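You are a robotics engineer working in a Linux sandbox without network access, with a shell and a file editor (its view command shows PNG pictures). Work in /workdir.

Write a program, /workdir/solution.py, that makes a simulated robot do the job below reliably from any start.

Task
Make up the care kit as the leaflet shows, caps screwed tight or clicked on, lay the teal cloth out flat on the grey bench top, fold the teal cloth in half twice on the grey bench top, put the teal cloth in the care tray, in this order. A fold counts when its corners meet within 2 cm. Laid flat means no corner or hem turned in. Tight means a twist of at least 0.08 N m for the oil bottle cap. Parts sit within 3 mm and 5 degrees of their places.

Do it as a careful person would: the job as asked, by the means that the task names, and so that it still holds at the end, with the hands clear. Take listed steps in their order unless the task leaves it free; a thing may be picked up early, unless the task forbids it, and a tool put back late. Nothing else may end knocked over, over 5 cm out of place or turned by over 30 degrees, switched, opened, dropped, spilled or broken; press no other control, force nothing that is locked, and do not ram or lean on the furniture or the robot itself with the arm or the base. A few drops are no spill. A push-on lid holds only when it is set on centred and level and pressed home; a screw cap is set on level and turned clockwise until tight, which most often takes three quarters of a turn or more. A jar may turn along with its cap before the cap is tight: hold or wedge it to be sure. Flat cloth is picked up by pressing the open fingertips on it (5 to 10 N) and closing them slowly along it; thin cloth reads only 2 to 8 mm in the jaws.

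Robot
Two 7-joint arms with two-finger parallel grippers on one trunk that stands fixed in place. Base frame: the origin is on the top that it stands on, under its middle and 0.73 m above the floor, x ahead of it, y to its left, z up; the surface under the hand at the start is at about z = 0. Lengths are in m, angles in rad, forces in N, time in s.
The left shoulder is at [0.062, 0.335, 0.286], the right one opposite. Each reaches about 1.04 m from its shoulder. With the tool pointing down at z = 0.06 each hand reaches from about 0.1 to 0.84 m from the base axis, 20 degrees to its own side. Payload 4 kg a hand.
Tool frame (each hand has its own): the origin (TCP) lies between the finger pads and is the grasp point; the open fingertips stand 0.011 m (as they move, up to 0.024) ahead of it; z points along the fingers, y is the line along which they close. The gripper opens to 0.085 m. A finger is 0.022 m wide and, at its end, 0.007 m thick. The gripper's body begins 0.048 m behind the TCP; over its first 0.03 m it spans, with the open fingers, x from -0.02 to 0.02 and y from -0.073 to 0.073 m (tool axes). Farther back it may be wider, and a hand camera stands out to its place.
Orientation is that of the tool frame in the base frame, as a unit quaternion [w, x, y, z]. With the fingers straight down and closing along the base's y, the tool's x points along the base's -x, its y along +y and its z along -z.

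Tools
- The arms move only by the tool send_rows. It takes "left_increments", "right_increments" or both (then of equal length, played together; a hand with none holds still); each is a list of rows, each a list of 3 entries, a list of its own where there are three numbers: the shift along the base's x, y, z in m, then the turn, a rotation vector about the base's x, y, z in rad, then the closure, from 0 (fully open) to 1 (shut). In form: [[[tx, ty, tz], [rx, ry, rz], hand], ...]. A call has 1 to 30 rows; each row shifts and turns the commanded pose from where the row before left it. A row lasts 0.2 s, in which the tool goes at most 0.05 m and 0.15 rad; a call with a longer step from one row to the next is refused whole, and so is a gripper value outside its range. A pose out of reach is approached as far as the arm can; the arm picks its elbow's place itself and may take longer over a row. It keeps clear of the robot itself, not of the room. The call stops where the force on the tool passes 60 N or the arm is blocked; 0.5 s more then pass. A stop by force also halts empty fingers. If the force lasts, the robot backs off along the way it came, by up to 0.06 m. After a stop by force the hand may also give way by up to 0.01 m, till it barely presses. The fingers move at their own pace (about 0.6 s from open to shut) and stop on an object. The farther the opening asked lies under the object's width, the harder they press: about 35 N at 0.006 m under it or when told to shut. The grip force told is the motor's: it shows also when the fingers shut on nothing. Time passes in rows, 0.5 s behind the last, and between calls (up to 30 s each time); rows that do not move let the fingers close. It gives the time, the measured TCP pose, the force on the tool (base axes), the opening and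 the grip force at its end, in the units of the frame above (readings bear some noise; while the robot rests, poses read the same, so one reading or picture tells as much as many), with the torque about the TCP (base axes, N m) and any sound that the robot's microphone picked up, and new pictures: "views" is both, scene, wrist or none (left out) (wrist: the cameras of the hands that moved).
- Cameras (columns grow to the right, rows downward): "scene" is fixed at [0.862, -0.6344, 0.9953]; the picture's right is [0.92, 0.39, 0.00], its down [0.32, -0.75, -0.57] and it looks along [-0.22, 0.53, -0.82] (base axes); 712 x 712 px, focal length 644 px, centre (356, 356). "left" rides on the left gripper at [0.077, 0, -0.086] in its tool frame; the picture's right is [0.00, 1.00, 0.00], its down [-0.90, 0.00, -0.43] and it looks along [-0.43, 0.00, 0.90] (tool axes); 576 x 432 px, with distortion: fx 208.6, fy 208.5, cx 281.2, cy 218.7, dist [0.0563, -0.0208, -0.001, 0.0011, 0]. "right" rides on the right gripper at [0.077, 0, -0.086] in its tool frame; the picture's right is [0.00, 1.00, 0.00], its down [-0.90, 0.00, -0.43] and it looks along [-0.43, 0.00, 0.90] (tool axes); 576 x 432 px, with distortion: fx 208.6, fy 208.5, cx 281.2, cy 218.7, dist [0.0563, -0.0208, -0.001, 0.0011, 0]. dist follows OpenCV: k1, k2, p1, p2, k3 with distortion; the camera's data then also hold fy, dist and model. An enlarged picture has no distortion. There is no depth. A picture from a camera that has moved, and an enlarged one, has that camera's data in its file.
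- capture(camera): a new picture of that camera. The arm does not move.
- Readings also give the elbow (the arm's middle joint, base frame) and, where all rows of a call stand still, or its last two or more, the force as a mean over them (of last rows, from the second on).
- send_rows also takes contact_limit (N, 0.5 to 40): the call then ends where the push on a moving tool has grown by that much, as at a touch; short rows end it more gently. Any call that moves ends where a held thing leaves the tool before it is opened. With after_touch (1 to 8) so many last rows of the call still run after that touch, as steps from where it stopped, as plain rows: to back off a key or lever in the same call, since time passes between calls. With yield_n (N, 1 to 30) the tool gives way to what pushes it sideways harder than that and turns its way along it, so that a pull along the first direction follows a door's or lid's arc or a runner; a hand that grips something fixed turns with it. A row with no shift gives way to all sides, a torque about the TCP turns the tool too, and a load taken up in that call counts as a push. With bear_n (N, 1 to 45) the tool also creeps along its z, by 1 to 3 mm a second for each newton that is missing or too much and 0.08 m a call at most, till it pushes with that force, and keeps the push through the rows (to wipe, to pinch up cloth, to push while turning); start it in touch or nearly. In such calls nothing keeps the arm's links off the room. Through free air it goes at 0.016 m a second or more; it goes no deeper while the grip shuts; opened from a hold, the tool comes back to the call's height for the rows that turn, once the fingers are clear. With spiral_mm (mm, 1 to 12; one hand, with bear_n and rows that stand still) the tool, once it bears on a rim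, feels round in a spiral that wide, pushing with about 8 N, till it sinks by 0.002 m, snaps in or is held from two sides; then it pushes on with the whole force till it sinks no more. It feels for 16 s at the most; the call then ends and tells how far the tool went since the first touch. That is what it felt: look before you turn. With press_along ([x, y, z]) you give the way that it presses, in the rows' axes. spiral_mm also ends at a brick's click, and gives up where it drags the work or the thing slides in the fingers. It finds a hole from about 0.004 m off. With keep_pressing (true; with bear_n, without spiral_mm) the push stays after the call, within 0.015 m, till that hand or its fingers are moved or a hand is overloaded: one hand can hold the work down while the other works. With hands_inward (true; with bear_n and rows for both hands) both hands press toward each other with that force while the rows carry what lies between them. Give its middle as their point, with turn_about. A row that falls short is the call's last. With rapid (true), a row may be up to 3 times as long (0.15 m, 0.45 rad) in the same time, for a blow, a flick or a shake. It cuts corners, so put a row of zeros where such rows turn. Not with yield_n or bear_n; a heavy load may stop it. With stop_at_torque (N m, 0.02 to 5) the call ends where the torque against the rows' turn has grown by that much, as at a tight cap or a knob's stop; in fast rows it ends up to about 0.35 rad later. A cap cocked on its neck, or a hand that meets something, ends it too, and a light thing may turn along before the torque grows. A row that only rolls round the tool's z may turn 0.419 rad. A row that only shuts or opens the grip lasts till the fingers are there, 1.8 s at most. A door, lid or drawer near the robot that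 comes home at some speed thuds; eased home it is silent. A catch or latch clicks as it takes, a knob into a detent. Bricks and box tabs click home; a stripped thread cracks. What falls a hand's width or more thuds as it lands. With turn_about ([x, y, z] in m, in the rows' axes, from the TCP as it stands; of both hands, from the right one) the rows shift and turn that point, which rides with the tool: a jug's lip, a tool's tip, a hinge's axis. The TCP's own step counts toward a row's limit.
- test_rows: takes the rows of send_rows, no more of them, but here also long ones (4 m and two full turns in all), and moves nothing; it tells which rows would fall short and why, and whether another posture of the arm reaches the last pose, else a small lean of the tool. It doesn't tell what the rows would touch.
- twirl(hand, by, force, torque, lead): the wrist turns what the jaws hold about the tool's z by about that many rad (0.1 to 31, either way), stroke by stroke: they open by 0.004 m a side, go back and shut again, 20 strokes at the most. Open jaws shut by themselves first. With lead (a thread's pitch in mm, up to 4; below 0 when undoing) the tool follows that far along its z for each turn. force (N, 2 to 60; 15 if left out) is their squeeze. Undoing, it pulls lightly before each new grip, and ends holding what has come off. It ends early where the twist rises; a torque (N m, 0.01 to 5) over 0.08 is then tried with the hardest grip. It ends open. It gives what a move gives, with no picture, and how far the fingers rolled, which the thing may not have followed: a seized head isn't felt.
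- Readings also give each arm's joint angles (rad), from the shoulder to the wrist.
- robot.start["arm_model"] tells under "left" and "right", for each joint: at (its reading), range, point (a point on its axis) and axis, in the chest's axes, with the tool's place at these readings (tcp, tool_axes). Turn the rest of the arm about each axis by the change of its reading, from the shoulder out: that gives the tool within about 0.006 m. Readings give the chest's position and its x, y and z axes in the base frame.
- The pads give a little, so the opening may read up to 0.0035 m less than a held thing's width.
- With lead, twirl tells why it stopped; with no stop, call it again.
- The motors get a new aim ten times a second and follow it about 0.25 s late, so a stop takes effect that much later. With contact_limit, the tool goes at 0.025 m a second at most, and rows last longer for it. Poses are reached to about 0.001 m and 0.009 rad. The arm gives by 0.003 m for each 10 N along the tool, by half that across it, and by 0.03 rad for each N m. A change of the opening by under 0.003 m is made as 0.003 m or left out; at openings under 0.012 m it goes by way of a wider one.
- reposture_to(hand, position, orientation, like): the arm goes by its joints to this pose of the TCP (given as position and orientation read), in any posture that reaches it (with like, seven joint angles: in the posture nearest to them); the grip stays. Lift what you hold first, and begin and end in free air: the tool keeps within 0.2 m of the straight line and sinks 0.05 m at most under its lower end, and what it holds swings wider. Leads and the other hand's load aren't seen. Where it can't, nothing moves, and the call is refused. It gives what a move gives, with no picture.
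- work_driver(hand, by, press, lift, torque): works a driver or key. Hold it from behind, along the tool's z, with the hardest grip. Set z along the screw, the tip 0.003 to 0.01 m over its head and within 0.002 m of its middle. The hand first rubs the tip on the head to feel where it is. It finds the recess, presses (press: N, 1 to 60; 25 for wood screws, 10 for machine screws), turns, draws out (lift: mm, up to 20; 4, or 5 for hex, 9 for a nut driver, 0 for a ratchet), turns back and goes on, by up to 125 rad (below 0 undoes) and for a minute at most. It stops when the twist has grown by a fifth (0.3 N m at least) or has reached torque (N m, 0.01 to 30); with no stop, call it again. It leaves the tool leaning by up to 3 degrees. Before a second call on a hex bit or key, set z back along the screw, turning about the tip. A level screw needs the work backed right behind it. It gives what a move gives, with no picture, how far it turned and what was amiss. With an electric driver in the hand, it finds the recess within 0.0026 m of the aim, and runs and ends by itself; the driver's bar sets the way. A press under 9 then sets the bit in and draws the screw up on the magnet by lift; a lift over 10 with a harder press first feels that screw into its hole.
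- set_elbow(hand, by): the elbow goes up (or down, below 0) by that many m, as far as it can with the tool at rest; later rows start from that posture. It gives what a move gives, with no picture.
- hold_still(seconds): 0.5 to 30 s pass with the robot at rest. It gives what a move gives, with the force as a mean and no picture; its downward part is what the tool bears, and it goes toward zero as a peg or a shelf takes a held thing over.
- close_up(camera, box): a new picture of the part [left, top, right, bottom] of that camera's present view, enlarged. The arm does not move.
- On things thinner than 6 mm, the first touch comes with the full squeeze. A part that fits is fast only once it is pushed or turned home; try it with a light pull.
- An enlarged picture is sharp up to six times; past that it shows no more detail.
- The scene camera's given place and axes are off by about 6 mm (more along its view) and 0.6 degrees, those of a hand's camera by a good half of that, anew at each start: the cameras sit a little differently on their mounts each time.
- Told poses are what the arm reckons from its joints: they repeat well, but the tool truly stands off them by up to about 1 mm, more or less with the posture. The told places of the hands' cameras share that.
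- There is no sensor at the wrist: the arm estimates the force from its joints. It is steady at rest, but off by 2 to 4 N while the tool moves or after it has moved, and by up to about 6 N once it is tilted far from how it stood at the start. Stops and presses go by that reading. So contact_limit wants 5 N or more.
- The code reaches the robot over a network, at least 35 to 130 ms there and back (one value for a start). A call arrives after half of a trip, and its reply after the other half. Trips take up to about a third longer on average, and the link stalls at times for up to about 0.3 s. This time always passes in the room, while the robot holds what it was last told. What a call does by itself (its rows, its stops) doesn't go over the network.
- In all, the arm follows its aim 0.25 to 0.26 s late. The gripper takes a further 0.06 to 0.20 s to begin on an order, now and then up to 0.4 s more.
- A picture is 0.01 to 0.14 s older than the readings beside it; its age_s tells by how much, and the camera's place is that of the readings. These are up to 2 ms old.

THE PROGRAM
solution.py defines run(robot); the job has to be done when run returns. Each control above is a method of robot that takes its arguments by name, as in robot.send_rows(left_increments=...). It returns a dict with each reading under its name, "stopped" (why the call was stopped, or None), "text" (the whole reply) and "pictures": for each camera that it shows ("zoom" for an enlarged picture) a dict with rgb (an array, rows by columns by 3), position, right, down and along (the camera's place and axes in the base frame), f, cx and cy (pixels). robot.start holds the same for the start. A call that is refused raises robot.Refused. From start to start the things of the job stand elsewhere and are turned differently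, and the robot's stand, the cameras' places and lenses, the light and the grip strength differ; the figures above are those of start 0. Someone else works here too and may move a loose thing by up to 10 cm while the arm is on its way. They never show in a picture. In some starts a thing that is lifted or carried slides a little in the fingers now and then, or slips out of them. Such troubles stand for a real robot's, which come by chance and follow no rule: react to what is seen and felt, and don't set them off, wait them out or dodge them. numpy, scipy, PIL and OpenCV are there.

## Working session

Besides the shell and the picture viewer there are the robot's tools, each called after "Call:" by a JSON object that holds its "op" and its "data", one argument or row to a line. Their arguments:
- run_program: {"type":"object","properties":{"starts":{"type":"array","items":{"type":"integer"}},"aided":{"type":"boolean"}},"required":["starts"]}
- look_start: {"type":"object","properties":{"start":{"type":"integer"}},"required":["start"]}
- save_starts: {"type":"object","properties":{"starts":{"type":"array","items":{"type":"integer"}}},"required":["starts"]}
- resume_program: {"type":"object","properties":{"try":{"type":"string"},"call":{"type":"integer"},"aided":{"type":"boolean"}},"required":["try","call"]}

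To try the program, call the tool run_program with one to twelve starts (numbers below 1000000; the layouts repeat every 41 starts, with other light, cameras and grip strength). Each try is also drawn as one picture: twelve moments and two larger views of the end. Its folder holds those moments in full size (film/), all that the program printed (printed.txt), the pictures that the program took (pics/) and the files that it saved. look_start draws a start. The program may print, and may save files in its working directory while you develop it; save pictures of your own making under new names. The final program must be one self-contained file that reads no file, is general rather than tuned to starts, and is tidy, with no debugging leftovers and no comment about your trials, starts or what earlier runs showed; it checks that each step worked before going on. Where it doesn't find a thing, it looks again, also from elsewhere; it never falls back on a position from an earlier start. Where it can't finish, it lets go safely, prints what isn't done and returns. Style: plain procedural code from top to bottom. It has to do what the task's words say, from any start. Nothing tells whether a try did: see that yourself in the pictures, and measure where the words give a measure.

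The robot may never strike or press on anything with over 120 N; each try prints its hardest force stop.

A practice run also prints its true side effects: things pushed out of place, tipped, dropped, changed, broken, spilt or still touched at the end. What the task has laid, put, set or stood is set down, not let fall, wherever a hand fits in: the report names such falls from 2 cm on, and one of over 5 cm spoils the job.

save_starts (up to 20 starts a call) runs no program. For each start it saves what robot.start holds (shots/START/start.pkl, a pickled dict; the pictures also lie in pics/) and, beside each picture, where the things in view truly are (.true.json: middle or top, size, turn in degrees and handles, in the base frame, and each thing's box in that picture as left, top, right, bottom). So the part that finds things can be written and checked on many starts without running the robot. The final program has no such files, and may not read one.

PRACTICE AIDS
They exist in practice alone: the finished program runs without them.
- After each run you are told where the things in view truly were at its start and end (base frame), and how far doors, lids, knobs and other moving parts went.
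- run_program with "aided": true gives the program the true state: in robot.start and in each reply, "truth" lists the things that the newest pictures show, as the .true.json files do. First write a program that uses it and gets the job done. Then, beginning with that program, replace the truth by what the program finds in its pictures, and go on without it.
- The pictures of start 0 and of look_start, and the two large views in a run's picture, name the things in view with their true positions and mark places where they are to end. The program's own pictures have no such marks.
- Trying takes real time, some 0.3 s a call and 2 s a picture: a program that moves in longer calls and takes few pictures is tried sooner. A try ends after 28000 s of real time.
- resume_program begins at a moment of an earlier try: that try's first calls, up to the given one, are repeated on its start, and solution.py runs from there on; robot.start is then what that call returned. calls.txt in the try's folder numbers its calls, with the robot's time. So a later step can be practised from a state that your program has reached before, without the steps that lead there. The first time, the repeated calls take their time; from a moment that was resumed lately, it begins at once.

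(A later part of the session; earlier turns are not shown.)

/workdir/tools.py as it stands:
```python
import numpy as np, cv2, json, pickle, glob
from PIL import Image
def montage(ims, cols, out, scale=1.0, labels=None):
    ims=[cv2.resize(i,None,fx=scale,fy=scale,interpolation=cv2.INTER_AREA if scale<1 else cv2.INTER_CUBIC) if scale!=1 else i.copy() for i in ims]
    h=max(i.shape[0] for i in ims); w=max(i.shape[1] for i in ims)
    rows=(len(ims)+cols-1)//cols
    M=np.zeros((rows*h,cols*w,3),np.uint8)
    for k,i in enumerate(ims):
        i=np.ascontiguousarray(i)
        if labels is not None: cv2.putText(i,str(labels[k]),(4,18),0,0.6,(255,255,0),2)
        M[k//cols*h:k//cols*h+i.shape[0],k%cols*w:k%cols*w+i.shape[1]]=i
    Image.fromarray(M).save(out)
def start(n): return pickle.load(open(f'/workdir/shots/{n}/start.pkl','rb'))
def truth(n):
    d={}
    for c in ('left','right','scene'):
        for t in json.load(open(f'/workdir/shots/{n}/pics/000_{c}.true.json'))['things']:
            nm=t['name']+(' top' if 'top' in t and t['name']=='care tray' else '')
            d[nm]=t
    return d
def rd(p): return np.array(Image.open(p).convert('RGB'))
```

View /workdir/tmp/m.png

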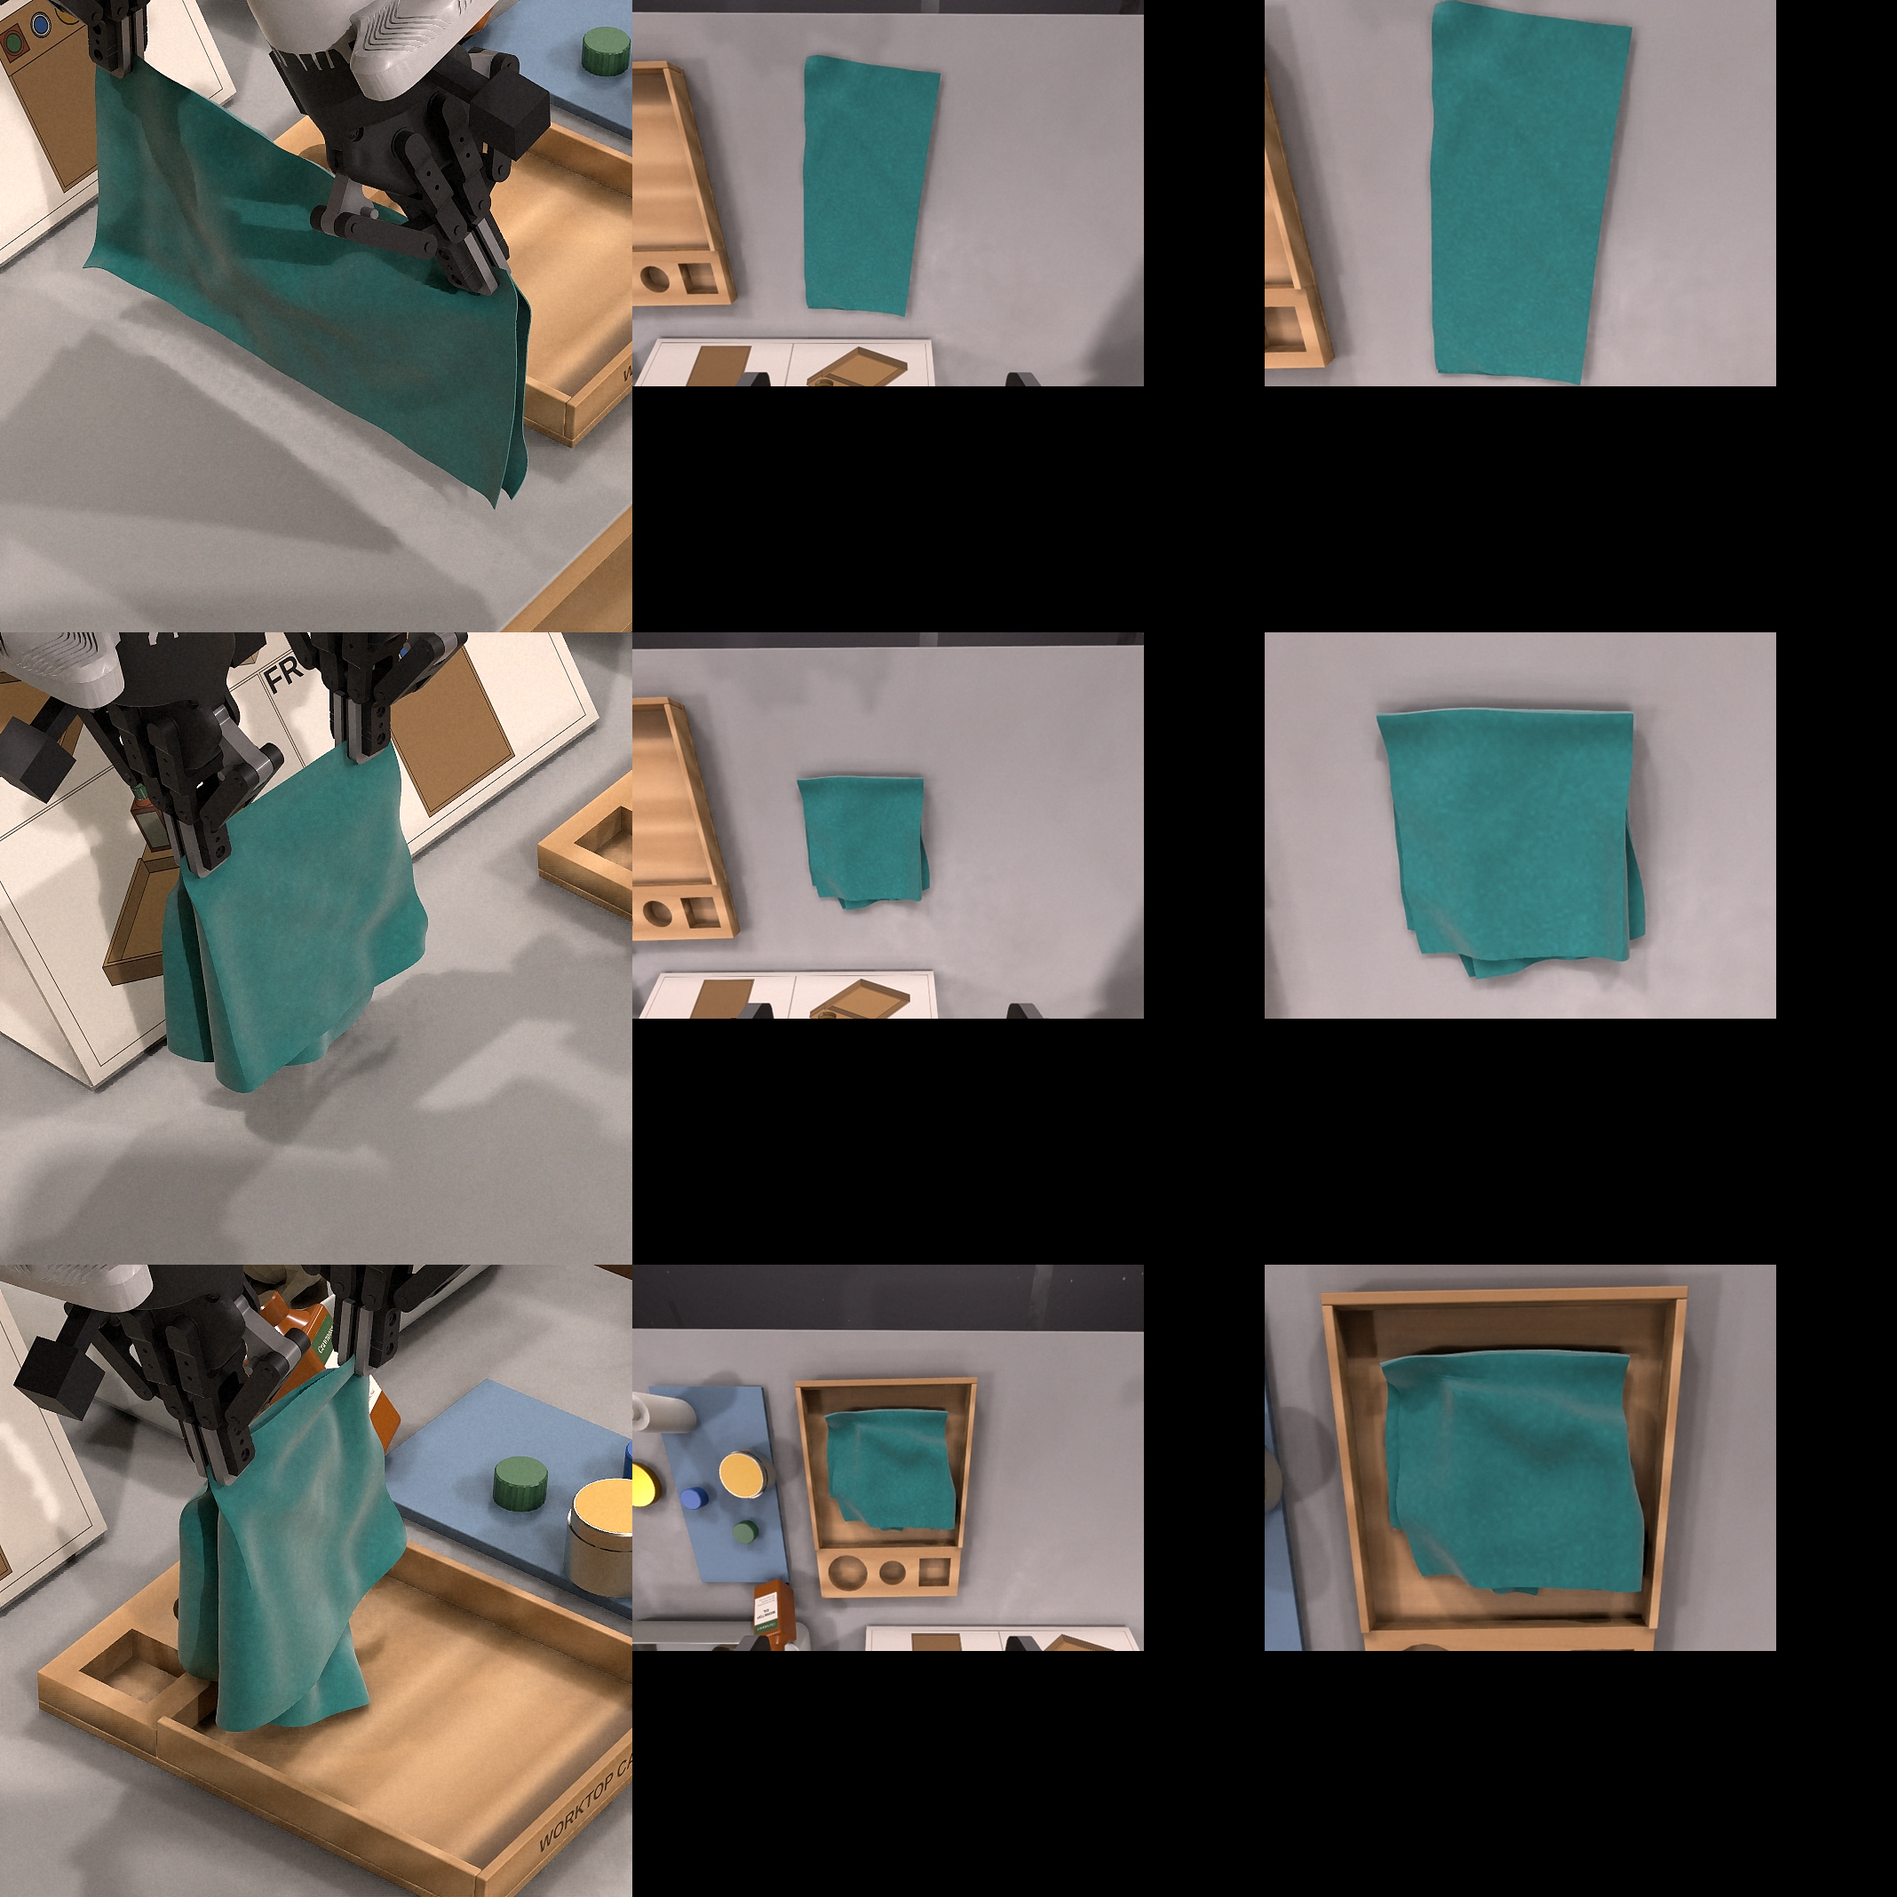

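```bash
cd /workdir && grep -h "OFF" runs/021_start*/log.txt | grep -v "changed by as much\|grown" | cut -c1-520 | head -14; echo; tail -14 runs/021_start12/log.txt | cut -c1-420; grep -A12 "^SMOOTH" runs/021_start13/log.txt | head -14 | cut -c1-300
```

```text
  mv t=184.4 w=1045 (l 15 [0.6792, 0.1276, 0.0915] e [169.2, 3.0, -217.5] gap 0.0025 F [1.8, -0.4, -0.6] q7 0.093 OFF) (r 15 [0.6767, -0.186, 0.0912] e [166.7, -1.4, -217.8] gap 0.0 F [-1.0, 0.3, 0.1] q7 -0.213 OFF) stopped in row 4 (right hand): the held thing left the tool; the commanded pose is now the measured one
  mv t=91.4 w=428 (l 12 [0.49, 0.0882, 0.0939] e [-20.0, 9.5, -215.1] gap 0.0 F [-0.2, -1.3, 0.6] q7 -0.22 OFF) (r 12 [0.5723, -0.1182, 0.0936] e [62.4, 20.5, -215.4] gap 0.002 F [-0.6, -0.3, 0.3] q7 -1.848 OFF) stopped in row 4 (left hand): the held thing left the tool; the commanded pose is now the measured one
  mv t=155.0 w=705 (l 13 [0.7695, 0.1492, 0.0098] e [0.9, -1.7, -18.3] gap 0.0 F [0.8, 1.0, 0.1] q7 0.572 OFF) (r 13 [0.4525, -0.1373, 0.0253] e [-0.0, -0.5, -2.6] gap 0.0 F [1.4, 0.0, 3.9] q7 -0.953 )
  mv t=214.3 w=924 (l 13 [0.775, 0.1109, 0.0074] e [2.5, -5.6, -22.1] gap 0.0 F [0.0, 1.2, -0.3] q7 0.536 OFF) (r 13 [0.4615, -0.1697, 0.0253] e [1.2, 1.3, -1.1] gap 0.0 F [1.0, 0.3, 3.5] q7 -0.716 )
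  mv t=235.8 w=1119 (l 10 [0.4322, 0.0738, 0.307] e [62.2, -0.0, -2.0] gap 0.0 F [2.9, -0.4, 1.2] q7 -2.478 OFF) (r 10 [0.4326, -0.1339, 0.307] e [62.6, -0.1, -2.0] gap 0.0015 F [2.9, -1.2, 2.7] q7 -2.606 OFF) stopped in row 4 (left hand): the held thing left the tool; the commanded pose is now the measured one
  mv t=98.2 w=542 (l 14 [0.4265, 0.0668, 0.1002] e [-83.5, -8.8, -208.8] gap 0.0 F [0.1, 0.8, -0.4] q7 -0.258 OFF) (r 14 [0.5676, -0.0929, 0.0965] e [57.6, 42.7, -212.5] gap 0.0017 F [-2.1, 0.3, -2.2] q7 0.557 OFF) stopped in row 4 (left hand): the held thing left the tool; the commanded pose is now the measured one
  mv t=193.3 w=939 (l 14 [0.6151, 0.0791, 0.0833] e [105.1, 15.6, -225.7] gap 0.0 F [0.2, 0.8, -3.0] q7 0.225 OFF) (r 14 [0.6263, -0.1391, 0.0862] e [116.3, 8.2, -222.8] gap 0.0016 F [1.4, 1.0, 1.3] q7 -2.15 OFF) stopped in row 3 (left hand): the held thing left the tool; the commanded pose is now the measured one
  mv t=106.7 w=493 (l 12 [0.5705, 0.0204, 0.0921] e [60.5, -12.4, -216.9] gap 0.0016 F [-2.0, -1.8, 0.1] q7 -0.068 OFF) (r 12 [0.4733, -0.3106, 0.0939] e [-36.7, -1.4, -215.1] gap 0.0 F [2.5, -2.6, -0.8] q7 -0.213 OFF) stopped in row 4 (right hand): the held thing left the tool; the commanded pose is now the measured one

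STROKE 0.0463 [93.0, -3.0, -134.0, 138.0] 0.2432 [-1.0, -0.0, -0.0]
TRUTH 12 hem A0.96 0.95 0.012 pairs [244.0, 245.0, 280.0, 296.0, 334.0, 411.0] ((0.703 -0.223 0.005) (0.423 -0.235 0.01) (0.405 0.06 0.002) (0.645 0.015 0.002))
  mv t=188.7 w=918 (l 11 [0.4316, 0.0344, 0.0244] e [-0.4, 0.4, -0.8] gap 0.0405 F [0.7, 1.7, 2.8] q7 -1.101 ) (r 11 [0.4433, -0.2095, 0.0243] e [0.0, -0.5, -0.9] gap 0.0407 F [0.6, -0.4, 2.1] q7 -1.246 )
  mv t=196.8 w=958 (l 9 [0.432, 0.0335, 0.0247] e [-0.0, -0.5, -0.5] gap 0.002 F [-1.3, 1.8, 8.5] q7 -1.101 ) (r 9 [0.444, -0.209, 0.0253] e [0.7, -0.0, 0.1] gap 0.002 F [0.0, -0.8, 6.9] q7 -1.25 )
GAPS (0.002 0.002)
  mv t=201.3 w=982 (l 15 [0.5846, 0.044, 0.3056] e [-0.7, 0.6, -3.5] gap 0.0 F [-2.3, 1.8, 0.3] q7 -1.082 ) (r 15 [0.5853, -0.171, 0.3057] e [-0.8, -0.8, -3.3] gap 0.0015 F [-1.1, -0.6, 0.3] q7 -1.145 )
  mv t=204.8 w=999 (l 11 [0.449, 0.4705, 0.2995] e [-1.0, 0.5, -0.5] gap 0.0851 F [0.9, -0.9, 1.9] q7 -0.201 )
  mv t=209.8 w=1033 (r 22 [0.5283, -0.2132, 0.0389] e [0.3, 0.4, -0.1] gap 0.0015 F [-1.4, 0.6, 1.3] q7 -1.19 )
  mv t=211.4 w=1041 (r 3 [0.5285, -0.2132, 0.0393] e [0.5, 0.4, 0.3] gap 0.0396 F [-0.7, -0.6, 1.1] q7 -1.192 )
  mv t=213.7 w=1045 (r 5 [0.5285, -0.2627, 0.2288] e [0.0, 0.5, -0.5] gap 0.0396 F [0.7, -0.2, 0.4] q7 -1.025 )
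FAILED the cloth would not lie flat
  mv t=217.8 w=1053 (l 13 [0.5198, -0.0644, 0.343] e [-1.2, -0.8, -1.0] gap 0.0851 F [1.4, 2.8, 0.9] q7 -0.627 ) (r 13 [0.4203, -0.4497, 0.2798] e [0.3, 0.3, -0.2] gap 0.0851 F [1.1, 1.3, 0.4] q7 0.243 )
  snap 18 left
TRUTH 12 failed A0.60 0.59 0.035 pairs [83.0, 127.0, 151.0, 159.0, 210.0, 309.0] ((0.539 -0.088 0.001) (0.517 -0.237 0.008) (0.479 -0.031 0.001) (0.556 0.07 0.004))
SMOOTH 1 0.0659
  mv t=244.5 w=1412 (l 11 [0.6308, -0.0372, 0.0277] e [0.2, -0.4, 0.3] gap 0.0 F [-1.5, 0.4, 0.2] q7 0.25 ) (r 11 [0.4004, -0.1975, 0.0258] e [-0.6, 0.6, -1.2] gap 0.0 F [0.6, 0.0, 1.2] q7 -0.483 )
  mv t=247.2 w=1425 (l 10 [0.6589, -0.0171, 0.0252] e [-0.2, -3.7, -2.5] gap 0.0 F [-3.2, -1.0, 5.7] q7 0.305 ) (r 10 [0.3744, -0.2193, 0.0248] e [2.3, 2.0, -1.0] gap 0.0 F [3.5, 2.0, 7.5] q7 -0.377 )
  mv t=249.0 w=1435 (l 6 [0.6762, -0.0008, 0.0234] e [-0.3, 1.5, -1.8] gap 0.0404 F [-3.6, -1.1, 4.7] q7 0.34 ) (r 6 [0.3544, -0.2352, 0.0236] e [-2.4, -1.1, -1.2] gap 0.0408 F [2.7, -0.8, 2.0] q7 -0.304 )
  mv t=250.8 w=1447 (l 5 [0.6776, 0.0505, 0.2121] e [1.4, 1.3, -1.3] gap 0.0396 F [-0.7, 1.0, 0.8] q7 0.419 ) (r 5 [0.3534, -0.2858, 0.2121] e [-1.0, -0.6, -1.5] gap 0.0404 F [-0.7, -1.0, 1.7] q7 -0.834 )
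  mv t=253.0 w=1453 (l 7 [0.5203, -0.0974, 0.3443] e [-0.7, -0.6, 0.3] gap 0.0848 F [-0.7, 1.0, 0.7] q7 -0.749 ) (r 7 [0.419, -0.451, 0.2793] e [-1.0, -1.0, -0.7] gap 0.0848 F [-0.3, -0.9, -2.0] q7 0.428 )
  snap 21 left
TRUTH 13 smoothed A0.36 0.38 0.05 pairs [93.0, 149.0, 192.0, 195.0, 262.0, 279.0] ((0.531 -0.226 0.001) (0.283 -0.311 0.001) (0.419 -0.067 0.007) (0.399 -0.158 0.006))
SMOOTH 1 0.1613
  mv t=259.3 w=1471 (l 26 [0.4199, -0.1043, 0.0269] e [-1.2, -1.5, -0.1] gap 0.0 F [-0.5, 1.6, 0.7] q7 1.667 ) (r 26 [0.3961, -0.2884, 0.0254] e [-0.3, 0.5, -1.6] gap 0.0 F [0.7, -1.4, 0.9] q7 0.309 )
  mv t=263.8 w=1504 (l 19 [0.4029, -0.0246, 0.0252] e [-0.6, -3.3, -1.7] gap 0.0 F [0.6, -3.5, 3.7] q7 1.649 ) (r 19 [0.412, -0.3701, 0.025] e [-0.5, 1.3, -0.4] gap 0.0 F [-2.0, 2.0, 4.9] q7 0.492 )
  mv t=265.6 w=1514 (l 6 [0.3987, 0.0001, 0.0235] e [0.3, 2.1, -1.7] gap 0.0408 F [0.1, -2.0, 3.7] q7 1.651 ) (r 6 [0.4158, -0.3937, 0.0236] e [-0.7, -1.0, -1.4] gap 0.0413 F [-0.1, 1.7, 3.8] q7 0.543 )
  mv t=268.0 w=1521 (l 5 [0.3983, 0.0505, 0.2122] e [-0.4, 0.4, -1.3] gap 0.0404 F [-0.3, 0.7, 1.0] q7 1.906 ) (r 5 [0.4157, -0.4455, 0.2125] e [-0.1, -1.8, -1.1] gap 0.0408 F [-1.2, -1.9, -0.4] q7 0.576 )
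  mv t=273.8 w=1534 (l 22 [0.52, -0.0962, 0.3437] e [-1.0, 0.6, -0.3] gap 0.0852 F [-1.4, 0.8, 0.5] q7 -0.752 ) (r 22 [0.42, -0.4487, 0.2796] e [0.0, 1.3, -0.4] gap 0.0848 F [0.8, -1.0, -1.2] q7 0.374 )
```

```bash
cd /workdir && python3 - <<'E'
from tools import *
import glob
ims=[rd('runs/021_start2/v%03d.png'%k) for k in (14,15)]+[rd('runs/021_start11/v%03d.png'%k) for k in (20,21)]
out=[]
import cv2
for i in ims:
    g=i[...,1].astype(np.float32); g=np.clip((g-cv2.GaussianBlur(g,(0,0),25))*7+128,0,255).astype(np.uint8)
    out.append(cv2.resize(np.dstack([g]*3),None,fx=1.6,fy=1.6,interpolation=cv2.INTER_CUBIC))
montage(out,2,'tmp/m.png',1.0)
E
```

```text
(no output)
```

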